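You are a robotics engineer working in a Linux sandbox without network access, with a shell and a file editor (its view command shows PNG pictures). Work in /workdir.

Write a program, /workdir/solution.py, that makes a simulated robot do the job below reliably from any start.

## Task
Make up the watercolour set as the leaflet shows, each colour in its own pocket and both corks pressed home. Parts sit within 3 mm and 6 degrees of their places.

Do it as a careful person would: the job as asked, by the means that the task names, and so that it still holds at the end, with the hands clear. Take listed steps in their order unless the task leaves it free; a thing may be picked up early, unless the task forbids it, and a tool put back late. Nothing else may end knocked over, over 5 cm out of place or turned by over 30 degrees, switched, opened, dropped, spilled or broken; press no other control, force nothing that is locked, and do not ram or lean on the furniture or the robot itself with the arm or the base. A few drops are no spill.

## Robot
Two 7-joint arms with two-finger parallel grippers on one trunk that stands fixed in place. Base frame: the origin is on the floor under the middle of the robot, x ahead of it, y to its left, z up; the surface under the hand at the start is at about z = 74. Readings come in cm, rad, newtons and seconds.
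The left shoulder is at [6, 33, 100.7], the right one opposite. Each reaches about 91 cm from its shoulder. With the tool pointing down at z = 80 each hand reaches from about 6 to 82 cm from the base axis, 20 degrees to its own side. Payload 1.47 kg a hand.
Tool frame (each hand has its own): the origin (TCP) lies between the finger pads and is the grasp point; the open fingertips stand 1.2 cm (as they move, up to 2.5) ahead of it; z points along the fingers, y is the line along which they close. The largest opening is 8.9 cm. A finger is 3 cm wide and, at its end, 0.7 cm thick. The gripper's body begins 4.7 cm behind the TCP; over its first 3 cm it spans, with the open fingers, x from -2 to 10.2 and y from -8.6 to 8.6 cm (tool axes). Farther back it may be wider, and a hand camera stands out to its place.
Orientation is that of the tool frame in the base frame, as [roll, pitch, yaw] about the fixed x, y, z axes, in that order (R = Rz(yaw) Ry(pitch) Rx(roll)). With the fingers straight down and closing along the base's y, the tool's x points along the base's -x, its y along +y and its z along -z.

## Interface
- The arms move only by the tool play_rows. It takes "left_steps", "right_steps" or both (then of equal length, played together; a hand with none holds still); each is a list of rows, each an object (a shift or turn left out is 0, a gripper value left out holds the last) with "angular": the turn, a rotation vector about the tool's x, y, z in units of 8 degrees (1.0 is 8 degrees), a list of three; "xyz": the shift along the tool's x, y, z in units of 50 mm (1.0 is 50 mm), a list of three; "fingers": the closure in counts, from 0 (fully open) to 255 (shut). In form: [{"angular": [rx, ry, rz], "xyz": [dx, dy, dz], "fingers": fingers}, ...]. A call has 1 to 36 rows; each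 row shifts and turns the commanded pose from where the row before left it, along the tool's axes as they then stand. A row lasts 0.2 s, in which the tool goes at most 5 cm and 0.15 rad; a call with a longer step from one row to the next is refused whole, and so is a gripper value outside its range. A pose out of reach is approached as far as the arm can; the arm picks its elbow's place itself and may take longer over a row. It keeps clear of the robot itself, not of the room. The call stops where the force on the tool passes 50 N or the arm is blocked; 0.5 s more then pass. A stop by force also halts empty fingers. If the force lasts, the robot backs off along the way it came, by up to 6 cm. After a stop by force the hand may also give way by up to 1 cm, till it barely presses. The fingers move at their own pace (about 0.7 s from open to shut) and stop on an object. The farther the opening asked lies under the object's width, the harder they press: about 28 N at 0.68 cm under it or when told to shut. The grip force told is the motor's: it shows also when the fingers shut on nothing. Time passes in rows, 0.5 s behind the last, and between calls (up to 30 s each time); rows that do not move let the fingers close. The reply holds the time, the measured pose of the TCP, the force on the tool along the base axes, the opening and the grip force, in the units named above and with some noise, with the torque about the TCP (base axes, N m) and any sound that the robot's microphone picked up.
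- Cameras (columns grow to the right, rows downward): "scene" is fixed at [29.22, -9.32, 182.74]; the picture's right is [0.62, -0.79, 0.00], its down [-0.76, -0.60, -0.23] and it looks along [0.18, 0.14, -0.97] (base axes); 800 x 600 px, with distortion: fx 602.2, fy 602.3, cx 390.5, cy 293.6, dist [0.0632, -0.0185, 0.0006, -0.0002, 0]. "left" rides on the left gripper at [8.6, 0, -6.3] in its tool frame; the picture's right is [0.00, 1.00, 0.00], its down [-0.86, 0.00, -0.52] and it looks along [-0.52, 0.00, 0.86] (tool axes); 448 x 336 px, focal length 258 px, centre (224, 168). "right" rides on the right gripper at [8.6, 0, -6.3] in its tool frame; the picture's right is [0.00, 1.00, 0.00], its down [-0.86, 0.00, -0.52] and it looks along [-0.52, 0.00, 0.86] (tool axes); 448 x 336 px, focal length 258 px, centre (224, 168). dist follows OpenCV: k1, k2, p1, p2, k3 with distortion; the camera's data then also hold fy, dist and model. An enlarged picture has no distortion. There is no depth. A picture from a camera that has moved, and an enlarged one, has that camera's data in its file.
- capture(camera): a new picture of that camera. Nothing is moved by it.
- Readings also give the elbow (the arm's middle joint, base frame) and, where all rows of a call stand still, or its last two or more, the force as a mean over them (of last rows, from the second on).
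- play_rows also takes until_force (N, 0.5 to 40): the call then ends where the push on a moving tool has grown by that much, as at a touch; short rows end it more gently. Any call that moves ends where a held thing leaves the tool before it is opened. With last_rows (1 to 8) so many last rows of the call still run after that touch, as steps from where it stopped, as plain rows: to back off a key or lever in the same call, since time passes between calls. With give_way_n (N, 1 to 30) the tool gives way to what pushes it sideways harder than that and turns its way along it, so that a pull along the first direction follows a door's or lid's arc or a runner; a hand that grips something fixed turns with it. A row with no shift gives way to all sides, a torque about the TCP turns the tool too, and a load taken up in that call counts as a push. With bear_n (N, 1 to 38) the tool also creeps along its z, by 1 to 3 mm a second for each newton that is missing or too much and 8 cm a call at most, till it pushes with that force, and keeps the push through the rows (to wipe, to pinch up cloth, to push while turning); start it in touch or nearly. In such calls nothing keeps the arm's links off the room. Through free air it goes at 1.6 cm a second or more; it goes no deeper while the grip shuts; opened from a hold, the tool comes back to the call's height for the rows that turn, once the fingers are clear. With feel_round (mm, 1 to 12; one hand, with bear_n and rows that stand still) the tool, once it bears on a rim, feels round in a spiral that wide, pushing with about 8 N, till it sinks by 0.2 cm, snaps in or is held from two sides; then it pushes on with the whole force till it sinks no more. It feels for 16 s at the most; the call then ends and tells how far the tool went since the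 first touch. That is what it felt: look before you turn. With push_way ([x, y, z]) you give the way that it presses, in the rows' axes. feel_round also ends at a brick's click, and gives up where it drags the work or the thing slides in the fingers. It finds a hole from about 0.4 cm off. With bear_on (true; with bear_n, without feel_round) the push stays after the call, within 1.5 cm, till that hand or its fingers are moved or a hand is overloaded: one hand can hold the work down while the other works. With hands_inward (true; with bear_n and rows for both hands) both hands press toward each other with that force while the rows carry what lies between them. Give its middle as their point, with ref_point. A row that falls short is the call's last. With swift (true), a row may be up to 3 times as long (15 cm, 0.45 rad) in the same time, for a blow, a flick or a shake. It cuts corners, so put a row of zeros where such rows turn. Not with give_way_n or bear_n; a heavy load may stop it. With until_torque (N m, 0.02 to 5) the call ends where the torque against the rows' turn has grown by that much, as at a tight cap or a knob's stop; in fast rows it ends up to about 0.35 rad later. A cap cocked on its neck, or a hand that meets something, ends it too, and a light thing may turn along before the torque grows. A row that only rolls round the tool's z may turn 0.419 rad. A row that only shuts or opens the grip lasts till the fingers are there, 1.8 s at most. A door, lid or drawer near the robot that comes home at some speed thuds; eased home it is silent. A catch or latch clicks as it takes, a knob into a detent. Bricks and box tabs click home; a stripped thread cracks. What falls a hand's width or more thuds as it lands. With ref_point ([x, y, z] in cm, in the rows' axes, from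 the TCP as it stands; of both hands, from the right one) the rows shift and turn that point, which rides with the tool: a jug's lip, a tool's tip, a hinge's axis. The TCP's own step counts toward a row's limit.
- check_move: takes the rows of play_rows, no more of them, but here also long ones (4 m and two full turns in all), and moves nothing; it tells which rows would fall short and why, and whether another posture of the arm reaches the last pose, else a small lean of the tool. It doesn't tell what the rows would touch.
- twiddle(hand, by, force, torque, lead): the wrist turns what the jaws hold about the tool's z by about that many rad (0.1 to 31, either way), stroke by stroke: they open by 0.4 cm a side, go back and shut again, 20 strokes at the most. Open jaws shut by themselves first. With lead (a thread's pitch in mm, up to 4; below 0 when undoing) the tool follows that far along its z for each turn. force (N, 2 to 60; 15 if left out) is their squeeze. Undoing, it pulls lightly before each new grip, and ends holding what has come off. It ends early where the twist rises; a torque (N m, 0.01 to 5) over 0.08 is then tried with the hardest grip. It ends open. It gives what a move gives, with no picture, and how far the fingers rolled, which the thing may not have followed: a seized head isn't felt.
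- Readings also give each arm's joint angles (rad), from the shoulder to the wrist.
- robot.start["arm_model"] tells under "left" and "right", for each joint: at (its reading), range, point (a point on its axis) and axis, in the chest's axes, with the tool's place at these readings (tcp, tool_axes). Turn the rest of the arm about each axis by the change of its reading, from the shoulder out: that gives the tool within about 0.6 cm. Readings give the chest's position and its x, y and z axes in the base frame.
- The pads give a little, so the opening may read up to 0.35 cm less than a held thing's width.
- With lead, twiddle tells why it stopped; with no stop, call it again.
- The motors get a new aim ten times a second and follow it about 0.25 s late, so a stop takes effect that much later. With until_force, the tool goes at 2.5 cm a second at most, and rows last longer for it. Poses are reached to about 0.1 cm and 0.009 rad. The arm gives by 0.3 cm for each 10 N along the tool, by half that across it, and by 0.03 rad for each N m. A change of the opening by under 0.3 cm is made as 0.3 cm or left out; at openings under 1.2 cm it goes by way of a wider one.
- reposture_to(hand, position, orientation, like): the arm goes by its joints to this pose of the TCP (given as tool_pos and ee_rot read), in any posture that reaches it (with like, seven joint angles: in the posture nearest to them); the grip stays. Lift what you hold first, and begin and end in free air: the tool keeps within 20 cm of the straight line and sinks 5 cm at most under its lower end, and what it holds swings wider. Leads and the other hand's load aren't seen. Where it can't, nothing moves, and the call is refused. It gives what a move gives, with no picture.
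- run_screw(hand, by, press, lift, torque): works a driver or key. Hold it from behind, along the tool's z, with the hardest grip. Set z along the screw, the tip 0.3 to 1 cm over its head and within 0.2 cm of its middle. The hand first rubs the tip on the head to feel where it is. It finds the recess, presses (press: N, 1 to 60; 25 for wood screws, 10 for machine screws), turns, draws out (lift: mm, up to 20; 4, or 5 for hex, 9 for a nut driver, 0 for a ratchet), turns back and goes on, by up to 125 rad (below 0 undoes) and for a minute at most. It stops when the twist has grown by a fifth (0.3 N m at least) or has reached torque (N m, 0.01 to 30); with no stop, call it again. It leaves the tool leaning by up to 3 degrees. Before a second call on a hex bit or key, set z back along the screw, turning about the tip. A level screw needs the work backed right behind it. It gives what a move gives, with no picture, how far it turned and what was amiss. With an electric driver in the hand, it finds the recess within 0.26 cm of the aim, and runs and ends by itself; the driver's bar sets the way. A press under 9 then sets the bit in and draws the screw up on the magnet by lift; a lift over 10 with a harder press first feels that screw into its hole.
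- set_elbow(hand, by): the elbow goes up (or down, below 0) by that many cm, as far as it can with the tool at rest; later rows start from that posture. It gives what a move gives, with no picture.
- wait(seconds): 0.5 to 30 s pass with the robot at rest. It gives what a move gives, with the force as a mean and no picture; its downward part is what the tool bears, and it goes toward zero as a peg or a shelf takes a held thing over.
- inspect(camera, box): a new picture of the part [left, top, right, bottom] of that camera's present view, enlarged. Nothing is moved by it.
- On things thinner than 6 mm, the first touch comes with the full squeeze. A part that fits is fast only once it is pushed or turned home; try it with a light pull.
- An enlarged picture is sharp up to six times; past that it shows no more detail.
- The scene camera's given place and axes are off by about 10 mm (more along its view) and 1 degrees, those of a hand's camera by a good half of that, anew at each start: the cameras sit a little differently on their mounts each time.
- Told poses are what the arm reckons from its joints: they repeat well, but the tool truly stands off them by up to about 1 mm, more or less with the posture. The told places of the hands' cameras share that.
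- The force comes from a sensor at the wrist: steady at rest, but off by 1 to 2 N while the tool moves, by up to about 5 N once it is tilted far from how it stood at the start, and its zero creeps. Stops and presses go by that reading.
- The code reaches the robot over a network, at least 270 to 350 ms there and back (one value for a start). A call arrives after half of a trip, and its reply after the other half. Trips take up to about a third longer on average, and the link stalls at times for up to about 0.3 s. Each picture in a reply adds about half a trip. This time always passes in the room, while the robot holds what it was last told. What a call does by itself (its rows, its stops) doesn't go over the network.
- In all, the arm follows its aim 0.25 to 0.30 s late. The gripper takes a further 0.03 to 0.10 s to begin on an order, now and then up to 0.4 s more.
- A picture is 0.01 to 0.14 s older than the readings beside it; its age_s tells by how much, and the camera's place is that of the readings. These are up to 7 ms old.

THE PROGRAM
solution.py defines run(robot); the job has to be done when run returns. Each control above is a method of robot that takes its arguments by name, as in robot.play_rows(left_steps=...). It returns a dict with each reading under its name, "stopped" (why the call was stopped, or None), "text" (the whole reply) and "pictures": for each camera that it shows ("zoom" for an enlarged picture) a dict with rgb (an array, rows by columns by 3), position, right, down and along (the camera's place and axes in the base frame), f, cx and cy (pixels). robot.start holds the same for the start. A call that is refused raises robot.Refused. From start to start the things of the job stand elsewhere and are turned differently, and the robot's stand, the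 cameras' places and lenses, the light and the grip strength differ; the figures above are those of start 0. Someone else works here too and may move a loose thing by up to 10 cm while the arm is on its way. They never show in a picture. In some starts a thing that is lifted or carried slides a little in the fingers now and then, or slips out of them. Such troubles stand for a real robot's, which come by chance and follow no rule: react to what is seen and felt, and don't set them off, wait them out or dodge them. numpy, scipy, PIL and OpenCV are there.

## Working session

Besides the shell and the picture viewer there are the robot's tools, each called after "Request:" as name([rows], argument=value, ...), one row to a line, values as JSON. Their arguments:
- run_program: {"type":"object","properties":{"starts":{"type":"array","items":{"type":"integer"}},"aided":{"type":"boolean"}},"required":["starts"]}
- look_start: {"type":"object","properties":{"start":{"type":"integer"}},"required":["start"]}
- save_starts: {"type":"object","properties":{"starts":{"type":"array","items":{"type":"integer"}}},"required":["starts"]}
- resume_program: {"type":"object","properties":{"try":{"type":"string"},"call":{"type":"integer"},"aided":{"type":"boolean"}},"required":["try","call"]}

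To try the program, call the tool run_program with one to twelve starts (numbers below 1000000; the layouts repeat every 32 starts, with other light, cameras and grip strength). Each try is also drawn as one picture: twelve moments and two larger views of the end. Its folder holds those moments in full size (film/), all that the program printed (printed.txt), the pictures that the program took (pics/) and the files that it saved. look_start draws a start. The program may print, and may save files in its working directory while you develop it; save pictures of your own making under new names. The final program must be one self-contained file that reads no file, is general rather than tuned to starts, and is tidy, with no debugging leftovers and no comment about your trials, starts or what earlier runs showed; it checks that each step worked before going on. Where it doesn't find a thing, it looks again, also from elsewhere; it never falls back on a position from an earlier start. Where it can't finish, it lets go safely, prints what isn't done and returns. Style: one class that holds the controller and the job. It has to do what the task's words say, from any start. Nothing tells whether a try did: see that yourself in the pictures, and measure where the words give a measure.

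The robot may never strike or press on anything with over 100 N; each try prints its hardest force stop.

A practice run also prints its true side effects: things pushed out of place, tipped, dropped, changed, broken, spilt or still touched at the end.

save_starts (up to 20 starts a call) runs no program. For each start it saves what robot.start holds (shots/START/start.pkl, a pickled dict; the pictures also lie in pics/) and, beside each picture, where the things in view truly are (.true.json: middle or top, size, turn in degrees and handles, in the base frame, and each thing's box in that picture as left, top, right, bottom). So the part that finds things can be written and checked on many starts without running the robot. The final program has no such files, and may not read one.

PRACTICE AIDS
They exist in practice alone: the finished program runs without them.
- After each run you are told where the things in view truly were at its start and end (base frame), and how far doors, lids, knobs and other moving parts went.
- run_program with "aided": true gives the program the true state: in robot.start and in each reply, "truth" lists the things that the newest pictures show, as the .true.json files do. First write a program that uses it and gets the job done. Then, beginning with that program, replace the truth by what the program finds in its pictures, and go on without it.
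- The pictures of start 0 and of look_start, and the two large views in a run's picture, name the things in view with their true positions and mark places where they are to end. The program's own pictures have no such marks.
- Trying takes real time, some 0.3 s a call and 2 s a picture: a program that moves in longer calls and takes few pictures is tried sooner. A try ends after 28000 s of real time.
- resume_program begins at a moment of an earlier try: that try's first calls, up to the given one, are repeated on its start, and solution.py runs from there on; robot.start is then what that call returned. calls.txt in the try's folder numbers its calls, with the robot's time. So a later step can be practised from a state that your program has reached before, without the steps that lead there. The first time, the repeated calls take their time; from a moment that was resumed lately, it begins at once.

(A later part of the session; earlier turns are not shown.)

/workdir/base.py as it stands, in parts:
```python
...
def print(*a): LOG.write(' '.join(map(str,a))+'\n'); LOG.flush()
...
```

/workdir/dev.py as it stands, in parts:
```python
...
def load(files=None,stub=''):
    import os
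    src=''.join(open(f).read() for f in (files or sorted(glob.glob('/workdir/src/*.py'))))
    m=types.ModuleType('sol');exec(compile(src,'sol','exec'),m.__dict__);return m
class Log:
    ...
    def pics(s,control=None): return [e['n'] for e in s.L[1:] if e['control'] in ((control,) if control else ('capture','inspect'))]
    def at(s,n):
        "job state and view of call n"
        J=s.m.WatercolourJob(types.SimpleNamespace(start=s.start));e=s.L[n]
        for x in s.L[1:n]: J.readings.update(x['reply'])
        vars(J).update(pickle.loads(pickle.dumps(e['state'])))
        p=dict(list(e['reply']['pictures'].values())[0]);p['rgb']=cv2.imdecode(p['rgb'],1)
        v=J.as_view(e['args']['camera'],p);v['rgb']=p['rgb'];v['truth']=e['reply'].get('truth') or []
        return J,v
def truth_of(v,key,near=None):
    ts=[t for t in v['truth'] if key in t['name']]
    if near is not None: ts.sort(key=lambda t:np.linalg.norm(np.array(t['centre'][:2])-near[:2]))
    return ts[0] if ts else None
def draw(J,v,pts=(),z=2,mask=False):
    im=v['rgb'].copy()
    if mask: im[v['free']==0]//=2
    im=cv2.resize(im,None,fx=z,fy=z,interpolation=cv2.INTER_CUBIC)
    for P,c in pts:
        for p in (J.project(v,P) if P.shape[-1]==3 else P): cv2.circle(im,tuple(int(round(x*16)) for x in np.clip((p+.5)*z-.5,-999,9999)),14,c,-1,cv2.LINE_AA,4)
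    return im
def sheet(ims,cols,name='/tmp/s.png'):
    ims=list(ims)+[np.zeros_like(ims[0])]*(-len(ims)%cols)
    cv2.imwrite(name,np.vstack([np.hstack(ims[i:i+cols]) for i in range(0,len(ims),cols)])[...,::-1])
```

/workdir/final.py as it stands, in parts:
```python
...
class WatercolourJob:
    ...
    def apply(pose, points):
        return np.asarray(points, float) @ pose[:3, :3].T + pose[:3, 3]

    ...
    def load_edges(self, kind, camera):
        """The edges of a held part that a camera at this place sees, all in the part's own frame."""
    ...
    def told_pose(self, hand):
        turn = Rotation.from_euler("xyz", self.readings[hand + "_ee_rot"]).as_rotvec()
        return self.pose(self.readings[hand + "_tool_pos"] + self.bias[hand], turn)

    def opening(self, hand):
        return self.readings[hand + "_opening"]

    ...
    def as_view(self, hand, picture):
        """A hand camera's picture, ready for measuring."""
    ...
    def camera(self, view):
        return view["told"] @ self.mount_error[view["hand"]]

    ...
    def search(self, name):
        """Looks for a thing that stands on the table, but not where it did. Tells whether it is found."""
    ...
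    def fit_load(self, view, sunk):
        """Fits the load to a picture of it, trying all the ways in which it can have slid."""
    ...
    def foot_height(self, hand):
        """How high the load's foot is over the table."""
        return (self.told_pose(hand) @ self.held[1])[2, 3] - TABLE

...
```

View /tmp/a.png

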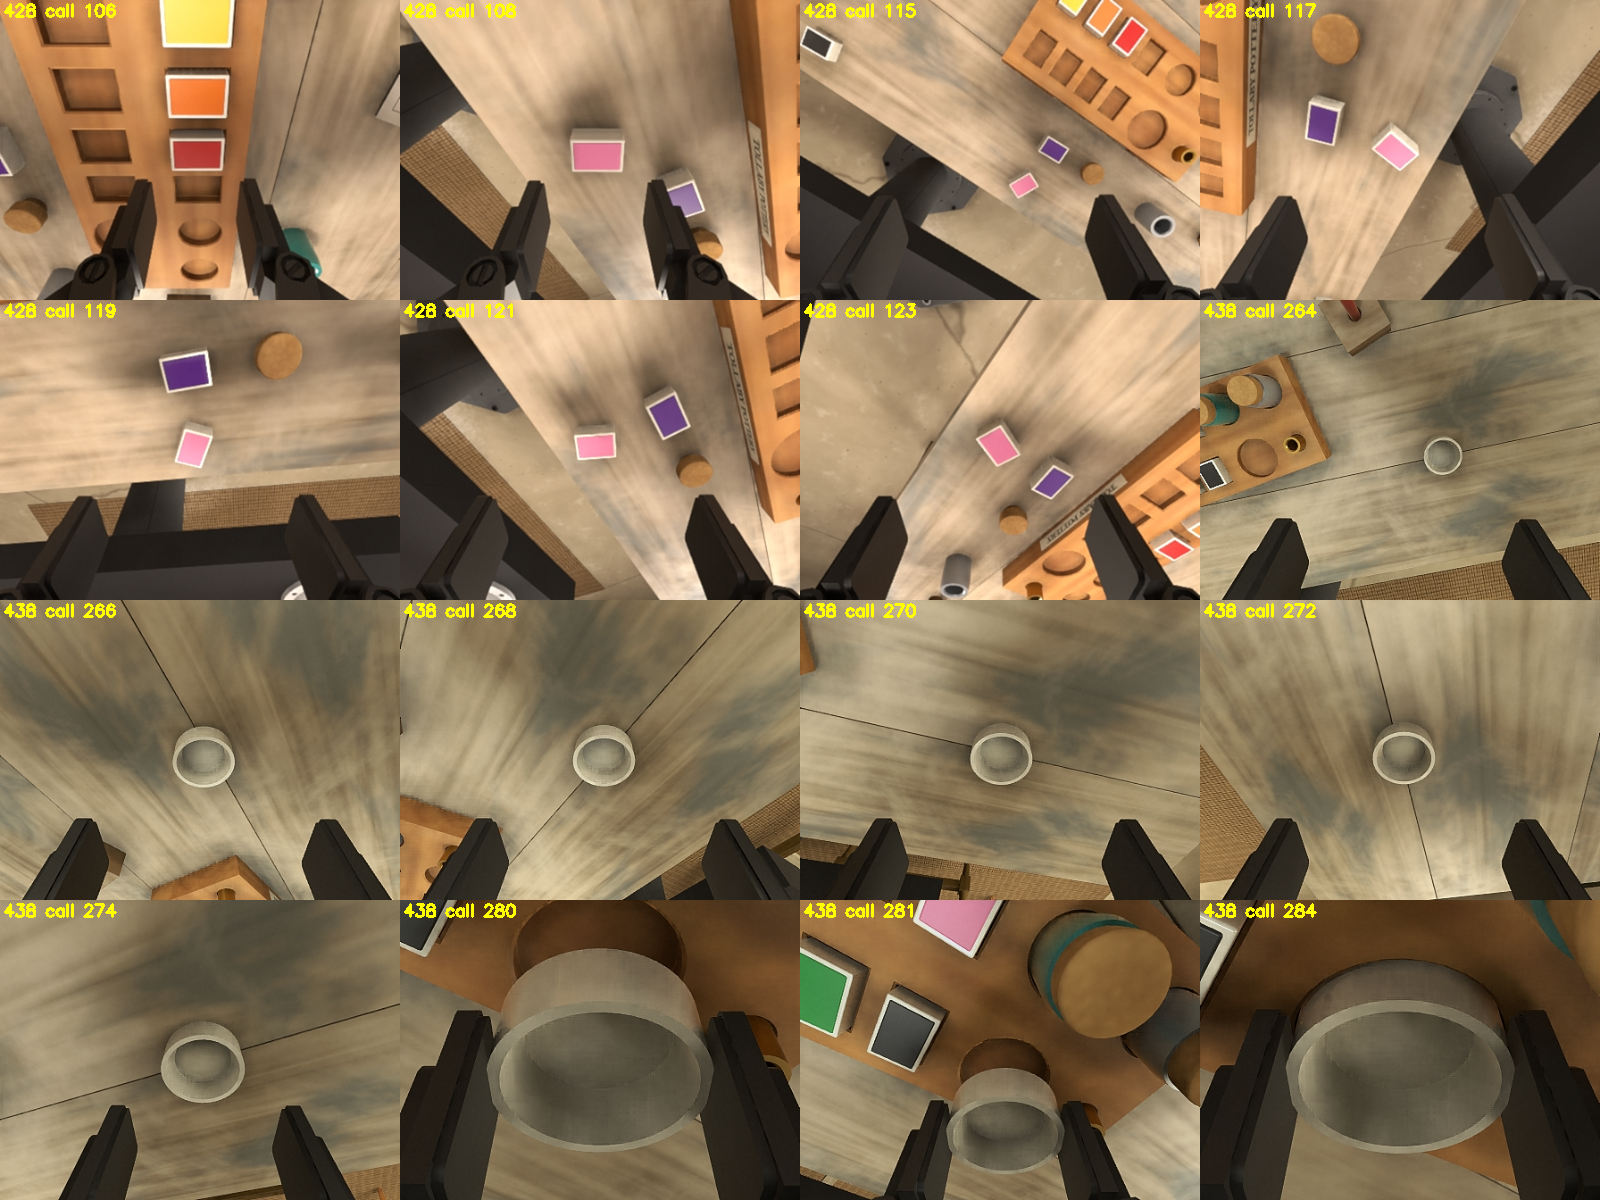

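View /tmp/b.png

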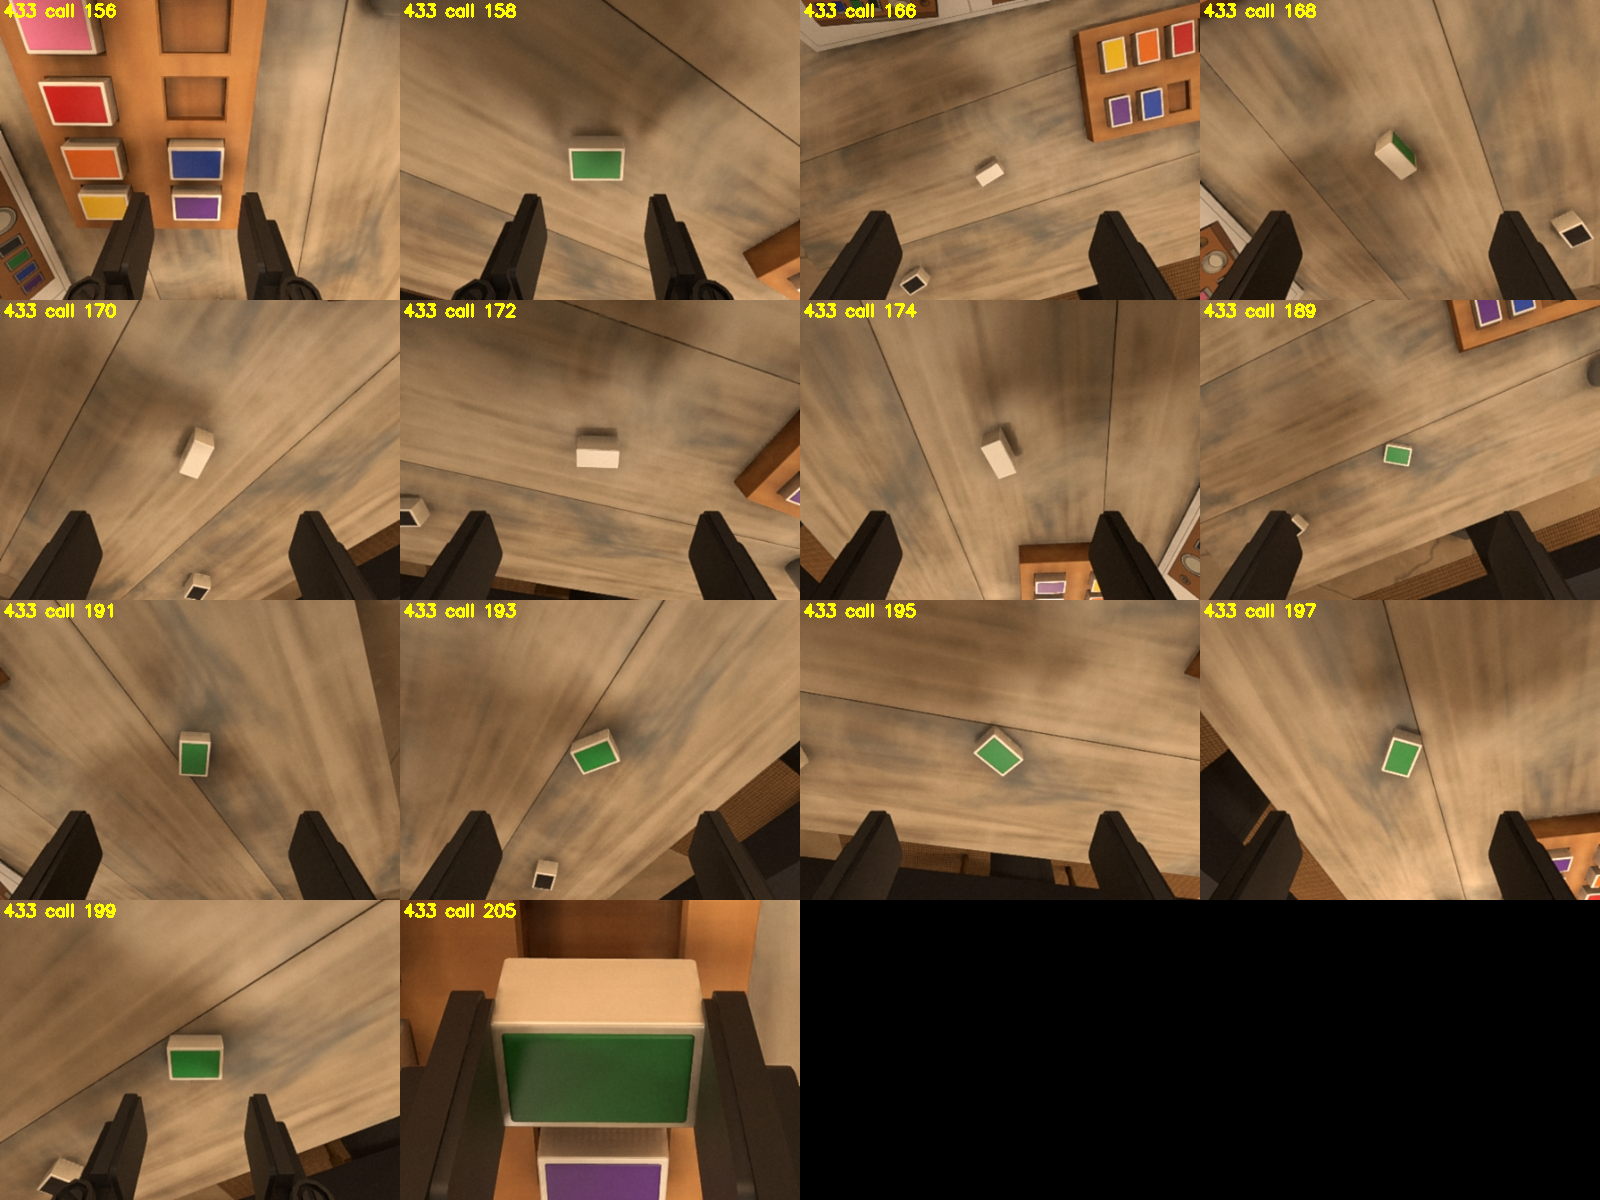

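```bash
cd /workdir && cat > solution.py <<'E'
def run(robot):
    r = robot.capture(camera="left"); r2 = robot.capture(camera="right")
    for k in ("left_tool_pos","left_ee_rot","left_contact_force","left_moment","left_opening","right_tool_pos","right_ee_rot","right_contact_force","right_moment","right_opening"):
        print(k, r[k])
    for x in (r, r2):
        for t in x.get("truth") or []:
            if t["name"].split()[0] in ("orange","yellow","beech"): print(t["name"], t["centre"], t["yaw"], t["tilt"], t["foot_top_z"])
E
```

```text
(no output)
```

Request:
resume_program(try="039_start430", call=91, aided=true)

```text
start 430: the program crashed; ended at 204 s after 2 calls; force stops 0; side effects: ps orange is still touched; picture: runs/041_start430/film.png
truly, at the start (base frame, cm): beech paint block middle [52.7, -20.3, 76.1], turned 7.0 degrees; yellow paint pan middle [50.9, 14.4, 74.9], turned -74.0 degrees; orange paint pan middle [63.6, 1.5, 74.9], turned -11.0 degrees; red paint pan middle [44.2, 30.1, 74.9], turned -41.0 degrees; pink paint pan middle [40.1, -7.4, 74.9], turned 125.0 degrees; purple paint pan middle [55.2, 3.2, 74.9], turned -56.0 degrees; blue paint pan middle [43.7, 3.8, 74.9], turned 117.0 degrees; green paint pan middle [66.9, 8.9, 74.9], turned 4.0 degrees; black paint pan middle [61.7, 11.6, 74.9], turned -29.0 degrees; teal water jar middle [58.7, -44.5, 76.0], turned 85.0 degrees; grey water jar middle [49.6, -56.3, 76.0], turned 121.0 degrees; mixing dish middle [49.1, -41.4, 74.9], turned -42.0 degrees; wash brush middle [65.3, -36.4, 80.9], turned -66.0 degrees; cork stopper middle [69.7, -53.4, 75.0], turned 134.0 degrees; cork stopper middle [41.6, -35.2, 75.0], turned -46.0 degrees; leaflet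 middle [83.5, 3.0, 87.3], turned -82.0 degrees
truly, at the end (base frame, cm): beech paint block middle [52.7, -20.3, 76.1], turned 7.0 degrees; yellow paint pan middle [40.8, -18.4, 76.7], turned -173.0 degrees; orange paint pan middle [44.7, -17.8, 76.7], turned 7.0 degrees; pink paint pan middle [40.1, -7.4, 74.9], turned 125.0 degrees; purple paint pan middle [55.2, 3.2, 74.9], turned -56.0 degrees; blue paint pan middle [43.7, 3.8, 74.9], turned 117.0 degrees; green paint pan middle [66.9, 8.9, 74.9], turned 4.0 degrees; black paint pan middle [61.7, 11.6, 74.9], turned -29.0 degrees; teal water jar middle [58.7, -44.5, 76.0], turned 85.0 degrees; grey water jar middle [49.6, -56.3, 76.0], turned 121.0 degrees; mixing dish middle [49.1, -41.4, 74.9], turned -42.0 degrees; wash brush middle [65.3, -36.4, 80.9], turned -66.0 degrees; cork stopper middle [69.7, -53.4, 75.0], turned 134.0 degrees; cork stopper middle [41.6, -35.2, 75.0], turned -46.0 degrees; drilled brush block middle [65.3, -36.4, 75.5], turned -66.0 degrees; leaflet middle [83.5, 3.0, 87.3], turned -82.0 degrees
Traceback (most recent call last):
  File "solution.py", line 4, in run
    print(k, r[k])
             ~^^^
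KeyError: 'left_tool_pos'
```

Request:
resume_program(try="039_start430", call=126, aided=true)

```text
start 430: the program crashed; ended at 254 s after 2 calls; force stops 0; side effects: ps orange is still touched; picture: runs/042_start430/film.png
truly, at the start (base frame, cm): beech paint block middle [52.7, -20.3, 76.1], turned 7.0 degrees; yellow paint pan middle [50.9, 14.4, 74.9], turned -74.0 degrees; orange paint pan middle [63.6, 1.5, 74.9], turned -11.0 degrees; red paint pan middle [44.2, 30.1, 74.9], turned -41.0 degrees; pink paint pan middle [40.1, -7.4, 74.9], turned 125.0 degrees; purple paint pan middle [55.2, 3.2, 74.9], turned -56.0 degrees; blue paint pan middle [43.7, 3.8, 74.9], turned 117.0 degrees; green paint pan middle [66.9, 8.9, 74.9], turned 4.0 degrees; black paint pan middle [61.7, 11.6, 74.9], turned -29.0 degrees; teal water jar middle [58.7, -44.5, 76.0], turned 85.0 degrees; grey water jar middle [49.6, -56.3, 76.0], turned 121.0 degrees; mixing dish middle [49.1, -41.4, 74.9], turned -42.0 degrees; wash brush middle [65.3, -36.4, 80.9], turned -66.0 degrees; cork stopper middle [69.7, -53.4, 75.0], turned 134.0 degrees; cork stopper middle [41.6, -35.2, 75.0], turned -46.0 degrees; leaflet middle [83.5, 3.0, 87.3], turned -82.0 degrees
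truly, at the end (base frame, cm): beech paint block middle [52.6, -20.1, 76.1], turned 6.0 degrees; yellow paint pan middle [40.6, -18.0, 76.7], turned -174.0 degrees; orange paint pan middle [44.6, -17.5, 76.7], turned 6.0 degrees; pink paint pan middle [40.1, -7.4, 74.9], turned 125.0 degrees; purple paint pan middle [55.2, 3.2, 74.9], turned -56.0 degrees; blue paint pan middle [43.7, 3.8, 74.9], turned 117.0 degrees; green paint pan middle [66.9, 8.9, 74.9], turned 4.0 degrees; black paint pan middle [61.7, 11.6, 74.9], turned -29.0 degrees; teal water jar middle [58.7, -44.5, 76.0], turned 85.0 degrees; grey water jar middle [49.6, -56.3, 76.0], turned 121.0 degrees; mixing dish middle [49.1, -41.4, 74.9], turned -42.0 degrees; wash brush middle [65.3, -36.4, 80.9], turned -66.0 degrees; cork stopper middle [69.7, -53.4, 75.0], turned 134.0 degrees; cork stopper middle [41.6, -35.2, 75.0], turned -46.0 degrees; drilled brush block middle [65.3, -36.4, 75.5], turned -66.0 degrees; leaflet middle [83.5, 3.0, 87.3], turned -82.0 degrees
Traceback (most recent call last):
  File "solution.py", line 4, in run
    print(k, r[k])
             ~^^^
KeyError: 'left_tool_pos'
```

```bash
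cd /workdir && cp /tmp/solution_v039.py solution.py && cmp solution.py final.py && echo restored
```

```text
restored
```

```bash
cd /workdir && cat runs/040_start430/out.txt | grep -E "locate_load|lower_in|left \[|right \[|pick" | cut -c1-220 | head -30; ls runs/039_start430/pics | grep zoom.png | head -12; cat runs/039_start430/pics/$(ls runs/039_start430/pics | grep zoom.json | sed -n 3p)
```

```text
[59 138s] left [-0.01  0.03  1.05] [-0.16 -0.3  -0.11] [148.03 124.69  92.72]
[59 138s] right [-0.47  0.17 -0.78] [-0.58  0.79  0.03] [139.24 112.89  81.9 ]
[65 153s] pick yellow pan True 3.60 (yellow pan <0.00 0.00 3.38 y0.0 t0.0>)
[67 157s]   locate_load True [-0.02 -0.01  3.41] (1.00 0.00 0.00) <40.73 -18.33 79.13 y6.7 t0.2> T[40.8, -18.3, 80.0] y-173.0 t0 z[79.1, 80.9]
[71 164s]   lower_in yellow pan True 0.03
[80 179s] pick orange pan True 3.60 (orange pan <0.00 0.00 3.38 y-180.0 t0.0>)
[82 182s]   locate_load True [ 0.03 -0.01  3.39] (-1.00 0.00 0.00) <44.68 -17.83 79.05 y-173.5 t0.3> T[44.8, -17.8, 80.0] y6.0 t0 z[79.0, 80.9]
[86 189s]   lower_in orange pan True 0.03
[94 205s] pick red pan False 5.00 None
[96 208s] pick red pan False 5.00 None
[103 227s] pick red pan True 3.60 (red pan <0.00 0.00 3.38 y-0.0 t0.0>)
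[105 232s]   locate_load True [ 0.03 -0.01  3.39] (1.00 0.00 0.00) <48.76 -17.44 79.02 y6.6 t0.2> T[48.8, -17.4, 79.9] y-173.0 t0 z[79.0, 80.8]
[109 238s]   lower_in red pan True 0.03
[118 255s] pick pink pan True 3.60 (pink pan <0.00 0.00 3.38 y0.0 t0.0>)
[120 259s]   locate_load True [ 0.03 -0.01  3.39] (1.00 -0.00 0.01) <52.81 -16.97 79.06 y7.1 t0.3> T[52.8, -16.9, 80.0] y7.0 t0 z[79.0, 80.9]
[124 266s]   lower_in pink pan True 0.02
[133 280s] pick purple pan True 2.60 (purple pan <0.00 0.00 3.44 y-90.0 t0.0>)
[135 284s]   locate_load True [-0.   -0.01  3.46] (0.00 -1.00 -0.00) <41.50 -25.10 79.07 y-173.3 t0.2> T[41.5, -25.0, 80.0] y7.0 t0 z[79.0, 80.9]
[139 290s]   lower_in purple pan True 0.03
[148 305s] pick blue pan True 3.60 (blue pan <0.00 0.00 3.38 y0.0 t0.0>)
[150 309s]   locate_load True [-0.01 -0.01  3.39] (1.00 -0.01 -0.00) <45.56 -24.72 79.01 y7.1 t0.1> T[45.6, -24.7, 79.9] y7.0 t0 z[79.0, 80.8]
[154 316s]   lower_in blue pan True 0.02
[163 330s] pick green pan True 3.60 (green pan <-1.02 0.00 3.58 y0.0 t18.0>)
[165 334s]   locate_load True [-1.03 -0.01  3.59] (0.95 -0.01 0.30) <49.50 -24.21 79.07 y7.4 t0.3> T[49.5, -24.1, 80.0] y8.0 t0 z[79.0, 80.9]
[169 341s]   lower_in green pan True 0.01
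[178 357s] pick black pan True 3.60 (black pan <-0.67 0.00 3.57 y-180.0 t12.0>)
[180 361s]   locate_load True [-0.65 -0.01  3.57] (-0.98 -0.00 0.20) <53.68 -23.69 79.09 y-173.4 t0.5> T[53.7, -23.6, 80.0] y7.0 t0 z[79.0, 80.9]
[184 367s]   lower_in black pan True 0.04
[193 382s] pick teal jar True 3.76 (teal jar <-0.00 0.00 4.01 y0.0 t0.0>)
[195 386s]   locate_load True [ 0.36 -0.    3.99] (1.00 -0.00 0.00) <58.20 -15.93 79.15 y18.4 t0.3> T[58.2, -16.0, 81.1] y115.0 t0 z[79.1, 83.1]
086_zoom.png
090_zoom.png
110_zoom.png
114_zoom.png
121_zoom.png
128_zoom.png
134_zoom.png
141_zoom.png
149_zoom.png
153_zoom.png
165_zoom.png
170_zoom.png
{"position": [45.68, -26.34, 88.8], "right": [-0.9933, -0.1153, 0.0039], "down": [-0.0964, 0.8484, 0.5205], "along": [-0.0633, 0.5167, -0.8538], "f": 594.2, "cx": 219.4, "cy": 20.7, "age_s": 0.041}
```

```bash
cd /workdir && cat > t86.py <<'E'
import re,glob,numpy as np,collections
rows=[]
for f in sorted(glob.glob('runs/0[2-4]*/out.txt')):
    if int(f[5:8])<26: continue
    w=None
    for l in open(f):
        m=re.search(r'take (.*) True ([\d.]+)',l)
        if m: w=float(m[2])
        m=re.search(r'lower_in (.*) (True|False) (-?[\d.]+)',l)
        if m:
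            k=m[1].split()[-1]
            if k=='pan': k+=' short' if w<3 else ' long'
            rows.append((k,m[2],float(m[3]),f))
for k in sorted({r[0] for r in rows}):
    v=np.array([r[2] for r in rows if r[0]==k and r[1]=='True'])
    print(k,len(v),np.round([v.mean(),v.std(),v.min(),*np.percentile(v,[1,50,99]),v.max()],2),sum(r[0]==k and r[1]=='False' for r in rows))
E
python3 t86.py
```

```text
brush 71 [-0.02  0.15 -0.34 -0.28 -0.04  0.56  0.69] 0
cork 144 [ 0.12  0.05 -0.03 -0.01  0.13  0.24  0.26] 0
dish 76 [ 0.02  0.09 -0.16 -0.15  0.    0.28  0.29] 3
jar 144 [-0.01  0.06 -0.16 -0.15  0.    0.1   0.11] 7
pan long 448 [-0.02  0.07 -0.16 -0.14 -0.03  0.25  0.3 ] 7
pan short 128 [ 0.    0.07 -0.14 -0.13  0.    0.26  0.28] 2
```

```bash
cd /workdir && cat >> t86.py <<'E'
for r in rows:
    if r[0].split()[0] in('pan','dish','jar') and r[2]>0.15: print(r)
E
python3 t86.py | tail -n +7; cat > t87.py <<'E'
from dev import *
m=load(); L=Log('040_start430',m)
n=[n for n in L.pics('inspect') if n>133][0]
J,v0=L.at(n); print(J.held, J.opening('left'))
ims=[]
for num in ('110','114','149','153'):
    meta=json.load(open(f'runs/039_start430/pics/{num}_zoom.json')); meta['rgb']=cv2.imread(f'runs/039_start430/pics/{num}_zoom.png')[...,::-1].copy()
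    meta={k:np.array(x) if isinstance(x,list) else x for k,x in meta.items()}
    v=J.as_view('left',meta); v['rgb']=meta['rgb']
    held=J.held
    ok=J.fit_load(v,0.0 if num in('110','149') else 0.8)
    P=v['tool']@J.held[1]
    print(num,ok,J.held[1][:3,3],'tool',v['tool'][:3,3],'foot',P[:3,3],np.degrees(P[:2,2]))
    e=J.load_edges('pan',(np.linalg.inv(P)@J.camera(v))[:3,3])
    ims.append(draw(J,v,[(J.apply(P,e[:,:3]),(0,255,0))],z=1.6))
    J.held=held
sheet(ims,2)
E
python3 t87.py
```

```text
('pan long', 'True', 0.25, 'runs/027_start1015/out.txt')
('pan long', 'True', 0.25, 'runs/029_start130/out.txt')
('pan short', 'True', 0.28, 'runs/029_start135/out.txt')
('pan long', 'True', 0.3, 'runs/029_start135/out.txt')
('dish', 'True', 0.2, 'runs/029_start135/out.txt')
('pan long', 'True', 0.17, 'runs/029_start138/out.txt')
('dish', 'True', 0.19, 'runs/029_start154/out.txt')
('pan long', 'True', 0.25, 'runs/032_start221/out.txt')
('pan long', 'False', 3.82, 'runs/035_start1080/out.txt')
('pan long', 'False', 3.78, 'runs/035_start135/out.txt')
('pan long', 'False', 3.6, 'runs/035_start135/out.txt')
('pan long', 'True', 0.24, 'runs/035_start135/out.txt')
('pan long', 'True', 0.16, 'runs/035_start221/out.txt')
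('jar', 'False', 3.18, 'runs/035_start412/out.txt')
('pan long', 'False', 3.63, 'runs/036_start1045/out.txt')
('jar', 'False', 3.25, 'runs/036_start1045/out.txt')
('dish', 'True', 0.27, 'runs/036_start1045/out.txt')
('jar', 'False', 3.23, 'runs/036_start1080/out.txt')
('dish', 'True', 0.29, 'runs/036_start1080/out.txt')
('pan short', 'True', 0.23, 'runs/036_start135/out.txt')
('pan long', 'True', 0.19, 'runs/036_start135/out.txt')
('pan long', 'True', 0.28, 'runs/036_start135/out.txt')
('dish', 'True', 0.25, 'runs/036_start135/out.txt')
('pan long', 'False', 2.68, 'runs/036_start295/out.txt')
('dish', 'True', 0.24, 'runs/036_start295/out.txt')
('pan long', 'False', 3.63, 'runs/036_start301/out.txt')
('jar', 'False', 3.13, 'runs/036_start301/out.txt')
('dish', 'True', 0.23, 'runs/036_start301/out.txt')
('dish', 'True', 0.23, 'runs/036_start412/out.txt')
('dish', 'False', 2.97, 'runs/036_start412/out.txt')
('pan short', 'True', 0.27, 'runs/037_start1045/out.txt')
('jar', 'False', 3.21, 'runs/037_start1045/out.txt')
('dish', 'False', 3.01, 'runs/037_start1045/out.txt')
('pan short', 'False', 3.69, 'runs/037_start1090/out.txt')
('jar', 'False', 3.09, 'runs/037_start1090/out.txt')
('dish', 'False', 3.18, 'runs/037_start1090/out.txt')
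('jar', 'False', 3.29, 'runs/037_start137/out.txt')
('pan short', 'False', 2.99, 'runs/037_start412/out.txt')
('pan long', 'False', 3.6, 'runs/037_start412/out.txt')
('pan long', 'True', 0.28, 'runs/038_start425/out.txt')
('purple pan', array([[ 0.  , -1.  ,  0.  ,  0.  ],
       [-1.  , -0.  ,  0.  ,  0.  ],
       [ 0.  ,  0.  , -1.  ,  3.44],
       [ 0.  ,  0.  ,  0.  ,  1.  ]])) 5.0
110 True [ 0.04 -0.01  3.44] tool [ 44.66 -17.77  82.54] foot [ 44.66 -17.79  79.1 ] [ 0.2  -0.35]
114 True [ 0.03 -0.01  3.83] tool [ 44.64 -17.68  79.61] foot [ 44.66 -17.72  75.79] [0.03 0.07]
149 True [ 0.04 -0.01  3.82] tool [ 44.6  -17.74  82.4 ] foot [ 44.6  -17.77  78.58] [ 0.15 -0.34]
153 True [ 0.03 -0.01  3.83] tool [ 44.47 -17.37  79.62] foot [ 44.49 -17.42  75.8 ] [-0.04 -0.06]
```

View /tmp/s.png

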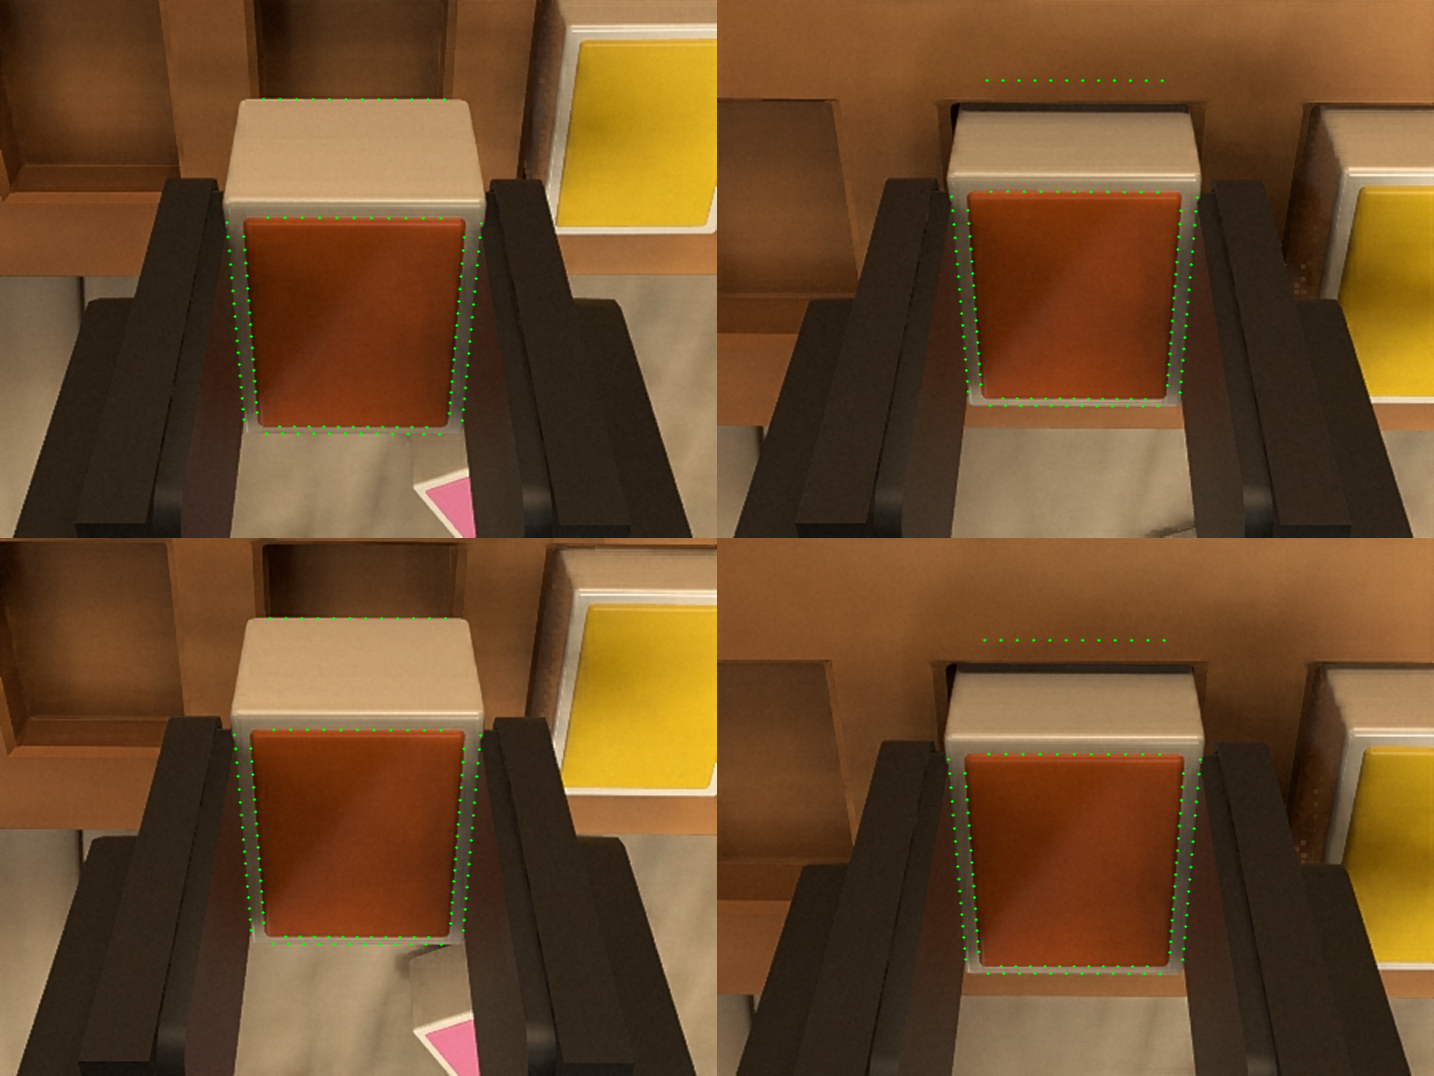

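```bash
cd /workdir && cat > t88.py <<'E'
import sys,re,os
from dev import *
from multiprocessing import Pool
cv2.setNumThreads(1)
NM={'dish':'mixing'}
def one(run):
    m=load(); out=[]; L=Log(run,m)
    for n in L.pics('inspect'):
        if 'until_force' not in L.L[n-1].get('args',{}): continue
        J,v=L.at(n); name=J.held[0]; hand=v['hand']
        old=J.foot_height(hand)-1.8
        ok=J.fit_load(v,0.8)
        new=J.foot_height(hand)-1.8
        lean=np.degrees(np.linalg.norm((J.told_pose(hand)@J.held[1])[:2,2]))
        t=truth_of(v,NM.get(name,name.split()[0]))
        out.append((run,n,name,bool(ok),old,new,lean,t and t['centre'][2]-(77.8 if 'jar' in name else 76.72),t and t['tilt']))
    return out
if __name__=='__main__':
    runs=[d.split('/')[1] for d in sorted(glob.glob('runs/*/log.pkl')) if int(d[5:8])>=35]
    with Pool(2) as p: R=sum(p.map(one,runs,1),[])
    pickle.dump(R,open('/tmp/inp.pkl','wb'))
    for k in ('pan','jar','dish'):
        S=[r for r in R if k in r[2] and r[0][:3] in('038','040')]
        for i,w in ((4,'old'),(5,'new')):
            v=np.array([r[i] for r in S]); print(k,w,len(v),sum(not r[3] for r in S),np.round([v.mean(),v.std(),v.min(),v.max()],2))
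    for r in R:
        if not r[3] or max(r[4],r[5])>0.15 or abs(r[4]-r[5])>0.2 or (r[7] or 0)>0.15: print(*[round(x,2) if isinstance(x,float) else x for x in r])
E
OMP_NUM_THREADS=1 OPENBLAS_NUM_THREADS=1 timeout 570 python3 t88.py
```

```text
pan old 104 0 [-0.03  0.06 -0.15  0.28]
pan new 104 0 [-0.05  0.05 -0.16  0.05]
jar old 26 0 [-0.01  0.05 -0.11  0.08]
jar new 26 0 [ 0.02  0.05 -0.09  0.1 ]
dish old 13 0 [-0.01  0.05 -0.11  0.05]
dish new 13 0 [-0.01  0.06 -0.12  0.07]
035_start1080 78 orange pan True 0.8 0.79 0.14 0.78 0
035_start1080 84 orange pan True 0.66 0.66 0.12 0.58 0
035_start1080 106 red pan True 0.84 0.84 0.32 0.78 0
035_start1080 112 red pan True 0.74 0.74 0.31 0.68 0
035_start1080 137 pink pan True 0.69 0.69 0.26 0.78 0
035_start1080 143 pink pan True 0.71 0.72 0.33 0.78 0
035_start1080 165 purple pan True 0.61 0.61 0.06 0.68 0
035_start1080 187 blue pan True 0.47 0.46 0.09 0.58 0
035_start1080 193 blue pan True 0.7 0.7 0.35 0.78 0
035_start1080 199 blue pan True 0.71 0.71 0.45 0.78 1
035_start1080 205 blue pan True 0.71 0.72 0.45 0.78 1
035_start1080 211 blue pan True 0.7 0.71 0.45 0.78 1
035_start1080 254 black pan True 0.66 0.67 3.08 0.78 3
035_start1080 260 black pan True 0.59 0.64 5.62 0.68 5
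035_start1080 264 black pan True 0.37 0.54 11.5 0.58 11
035_start1080 287 teal jar True 0.64 0.71 2.39 0.7 2
035_start1080 293 teal jar True 0.45 0.56 5.67 0.6 5
035_start1080 297 teal jar True 0.35 0.45 6.34 0.5 6
035_start1080 371 dish True 0.32 0.44 9.27 0.38 9
035_start1080 375 dish True 0.19 0.34 7.51 0.38 8
035_start135 111 orange pan True 0.72 0.71 0.12 0.78 0
035_start135 117 orange pan True 0.62 0.61 0.12 0.68 0
035_start135 123 orange pan True 0.68 0.67 0.13 0.78 0
035_start135 129 orange pan True 0.64 0.63 0.14 0.68 0
035_start135 135 orange pan True 0.7 0.69 0.37 0.78 1
035_start135 162 red pan True 0.74 0.73 0.54 0.78 1
035_start135 168 red pan True 0.54 0.53 0.09 0.58 0
035_start135 174 red pan True 0.58 0.57 0.1 0.58 0
035_start135 180 red pan True 0.55 0.54 0.08 0.58 0
035_start135 186 red pan True 0.56 0.55 0.09 0.58 0
035_start135 213 pink pan True 0.53 0.53 0.28 0.68 0
035_start135 219 pink pan True 0.54 0.53 0.15 0.68 0
035_start135 225 pink pan True 0.56 0.55 0.23 0.68 0
035_start135 231 pink pan True 0.51 0.5 0.42 0.58 1
035_start135 256 purple pan True 0.78 0.77 1.87 0.68 0
035_start135 262 purple pan True 0.67 0.66 1.87 0.58 0
035_start135 285 blue pan True 0.76 0.76 0.03 0.68 0
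035_start135 308 green pan True 0.82 0.8 0.1 0.68 0
035_start135 314 green pan True 0.98 0.97 0.41 0.78 0
035_start135 320 green pan True 0.24 0.22 0.3 0.08 0
035_start135 340 black pan True 0.59 0.59 0.2 0.68 0
035_start135 346 black pan True 0.45 0.44 0.22 0.58 0
035_start135 352 black pan True 0.51 0.5 0.21 0.58 0
035_start135 375 teal jar True 0.57 0.63 3.14 0.7 3
035_start135 381 teal jar True 0.51 0.59 4.24 0.6 4
035_start135 385 teal jar True 0.39 0.46 4.39 0.5 5
035_start135 459 dish True 0.29 0.33 7.43 0.48 8
035_start135 463 dish True 0.23 0.27 7.8 0.38 8
035_start221 74 orange pan True 0.75 0.74 0.61 0.78 0
035_start221 80 orange pan True 0.59 0.58 0.54 0.68 0
035_start221 102 red pan True 0.64 0.62 0.25 0.68 0
035_start221 124 pink pan True 0.65 0.63 0.34 0.68 0
035_start221 166 purple pan True 0.66 0.67 0.08 0.58 3
035_start221 172 purple pan True 0.63 0.64 0.38 0.58 3
035_start221 194 blue pan True 0.64 0.64 0.07 0.58 0
035_start221 216 green pan True 0.16 0.13 0.24 -0.02 0
035_start221 236 black pan True 0.59 0.58 0.37 0.58 0
035_start221 258 teal jar True 0.61 0.63 0.58 0.7 0
035_start221 264 teal jar True 0.51 0.53 0.39 0.5 0
035_start221 287 grey jar True 0.63 0.65 4.42 0.5 5
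035_start221 291 grey jar True 0.55 0.67 6.99 0.5 7
035_start221 349 dish True 0.35 0.38 6.8 0.28 7
035_start412 74 orange pan True 0.67 0.65 1.18 0.78 1
035_start412 160 green pan True 0.53 0.52 0.39 0.68 0
035_start412 199 teal jar True 0.42 0.52 7.97 0.5 8
035_start412 203 teal jar True 0.15 0.24 8.1 0.2 8
035_start412 207 teal jar True 0.18 0.33 7.24 0.2 9
035_start412 211 teal jar True 0.19 0.34 7.72 0.2 9
035_start412 215 teal jar True 0.18 0.35 7.72 0.2 9
035_start412 224 teal jar True 0.57 0.59 0.62 0.6 1
036_start1045 58 yellow pan True 0.66 0.64 0.24 0.78 0
036_start1045 64 yellow pan True 0.57 0.55 0.07 0.68 0
036_start1045 87 orange pan True 0.46 0.45 0.31 0.58 0
036_start1045 140 pink pan True 0.65 0.63 0.15 0.68 0
036_start1045 146 pink pan True 0.82 0.81 0.71 0.78 1
036_start1045 152 pink pan True 0.67 0.66 0.2 0.68 0
036_start1045 243 black pan True 0.74 0.73 0.21 0.78 0
036_start1045 249 black pan True 0.68 0.68 0.38 0.68 0
036_start1045 255 black pan True 0.59 0.59 0.02 0.58 0
036_start1045 261 black pan True 0.66 0.66 0.08 0.68 0
036_start1045 267 black pan True 0.62 0.62 0.31 0.58 0
036_start1045 295 teal jar True 0.48 0.55 2.18 0.6 2
036_start1045 318 grey jar True 0.62 0.68 3.07 0.7 3
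036_start1045 324 grey jar True 0.54 0.58 3.59 0.6 3
036_start1045 330 grey jar True 0.42 0.53 8.69 0.5 9
036_start1080 147 blue pan True 0.72 0.74 0.94 0.78 1
036_start1080 210 teal jar True 0.51 0.6 3.18 0.6 3
036_start1080 216 teal jar True 0.4 0.52 5.45 0.5 5
036_start1080 240 grey jar True 0.69 0.74 0.62 0.7 0
036_start1080 246 grey jar True 0.6 0.65 0.86 0.6 1
036_start1080 252 grey jar True 0.45 0.5 0.91 0.5 1
036_start135 78 yellow pan True 0.77 0.73 0.42 0.78 0
036_start135 84 yellow pan True 0.51 0.47 0.48 0.58 0
036_start135 90 yellow pan True 0.61 0.6 0.28 0.68 0
036_start135 96 yellow pan True 0.61 0.57 0.38 0.68 0
036_start135 136 red pan True 0.59 0.57 0.56 0.68 0
036_start135 159 pink pan True 0.53 0.51 0.25 0.58 0
036_start135 183 purple pan True 0.78 0.77 0.28 0.68 0
036_start135 189 purple pan True 0.23 0.22 0.2 0.08 0
036_start135 206 blue pan True 0.19 0.19 0.08 -0.02 1
036_start135 223 green pan True 0.28 0.26 0.49 0.08 0
036_start135 261 teal jar True 0.53 0.59 2.78 0.6 3
036_start135 267 teal jar True 0.43 0.48 4.33 0.5 5
036_start135 410 dish True 0.12 0.16 0.27 0.08 0
036_start295 78 yellow pan True 0.57 0.54 0.1 0.68 0
036_start295 84 yellow pan True 0.58 0.55 0.22 0.58 0
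036_start295 179 purple pan True 0.69 0.66 0.27 0.78 1
036_start295 185 purple pan True 0.48 0.45 0.17 0.68 0
036_start295 208 blue pan True 0.54 0.53 0.3 0.68 0
036_start295 255 black pan True 0.69 0.68 0.18 0.78 0
036_start301 58 yellow pan True 0.6 0.58 0.32 0.68 0
036_start301 132 pink pan True 0.67 0.66 0.03 0.68 0
036_start301 138 pink pan True 0.69 0.68 0.05 0.78 0
036_start301 144 pink pan True 0.75 0.75 0.16 0.78 1
036_start301 150 pink pan True 0.63 0.63 0.09 0.68 0
036_start301 156 pink pan True 0.6 0.6 0.08 0.68 0
036_start301 277 grey jar True 0.48 0.61 4.13 0.6 4
036_start301 283 grey jar True 0.33 0.48 7.71 0.5 8
036_start412 75 orange pan True 0.73 0.7 0.66 0.78 0
036_start412 98 red pan True 0.56 0.56 0.23 0.68 0
036_start412 104 red pan True 0.48 0.52 0.17 0.58 0
036_start412 110 red pan True 0.49 0.52 0.48 0.58 0
036_start412 167 blue pan True 0.6 0.59 0.31 0.68 0
036_start412 225 teal jar True 0.4 0.48 3.01 0.5 3
036_start412 248 grey jar True 0.64 0.66 0.28 0.7 0
036_start412 254 grey jar True 0.54 0.58 0.46 0.6 0
036_start412 367 dish True 0.2 0.22 7.14 0.38 7
037_start1045 122 pink pan True 0.59 0.57 0.29 0.58 0
037_start1045 145 purple pan True 0.27 -0.01 0.37 -0.02 0
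037_start1045 163 blue pan True 0.78 0.77 0.34 0.78 1
037_start1045 169 blue pan True 0.47 0.47 0.34 0.58 0
037_start1045 175 blue pan True 0.78 0.75 0.43 0.78 0
037_start1045 181 blue pan True 0.6 0.6 0.28 0.68 0
037_start1045 229 green pan True 0.48 0.49 0.31 0.58 0
037_start1045 269 teal jar True 0.39 0.45 1.75 0.5 1
037_start1045 292 grey jar True 0.5 0.56 3.2 0.6 3
037_start1045 298 grey jar True 0.46 0.51 4.36 0.6 4
037_start1045 304 grey jar True 0.4 0.47 6.51 0.5 7
037_start1045 366 dish True 0.23 0.27 6.88 0.28 7
037_start1045 373 dish True 0.09 0.14 3.67 0.18 4
037_start1090 60 yellow pan True 0.69 0.66 0.06 0.78 0
037_start1090 66 yellow pan True 0.71 0.7 0.05 0.78 0
037_start1090 72 yellow pan True 0.68 0.67 0.07 0.78 0
037_start1090 78 yellow pan True 0.69 0.68 0.06 0.78 0
037_start1090 84 yellow pan True 0.64 0.63 0.13 0.78 0
037_start1090 112 orange pan True 0.7 0.69 0.18 0.78 0
037_start1090 152 pink pan True 0.67 0.66 0.14 0.78 0
037_start1090 175 purple pan True 0.7 0.69 0.55 0.78 0
037_start1090 215 green pan True 0.53 0.52 0.5 0.68 0
037_start1090 272 grey jar True 0.26 0.39 10.44 0.5 11
037_start1090 339 dish True 0.45 0.49 4.27 0.58 4
037_start1090 345 dish True 0.37 0.43 5.73 0.48 6
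037_start137 73 yellow pan True 0.84 0.85 1.61 0.78 0
037_start137 221 teal jar True 0.48 0.64 12.0 0.5 13
037_start148 92 red pan True 0.54 0.54 0.17 0.58 0
037_start148 115 pink pan True 0.43 0.41 0.47 0.48 0
037_start148 121 pink pan True 0.55 0.53 0.29 0.58 0
037_start148 127 pink pan True 0.49 0.47 0.33 0.58 0
037_start295 97 orange pan True 0.69 0.68 0.31 0.78 0
037_start295 191 green pan True 0.81 0.8 0.6 0.78 1
037_start295 197 green pan True 0.79 0.78 0.66 0.78 1
037_start295 258 grey jar True 0.53 0.61 1.46 0.6 1
037_start412 75 orange pan True 0.58 0.56 0.57 0.68 0
037_start412 115 pink pan True 0.51 0.51 0.25 0.68 0
037_start412 138 purple pan True 0.18 0.42 12.01 0.48 13
037_start412 145 purple pan True 0.1 0.02 2.2 0.18 0
037_start412 162 blue pan True 0.52 0.49 1.2 0.58 1
037_start412 168 blue pan True 0.57 0.54 0.94 0.68 1
037_start412 174 blue pan True 0.59 0.56 0.94 0.68 1
037_start412 180 blue pan True 0.6 0.58 0.9 0.68 1
037_start412 186 blue pan True 0.54 0.52 0.91 0.68 1
037_start412 214 green pan True 0.72 0.71 0.45 0.78 0
037_start412 272 grey jar True 0.69 0.7 0.16 0.7 0
037_start412 278 grey jar True 0.53 0.56 0.31 0.5 0
038_start425 124 pink pan True 0.28 -0.1 0.15 None None
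```

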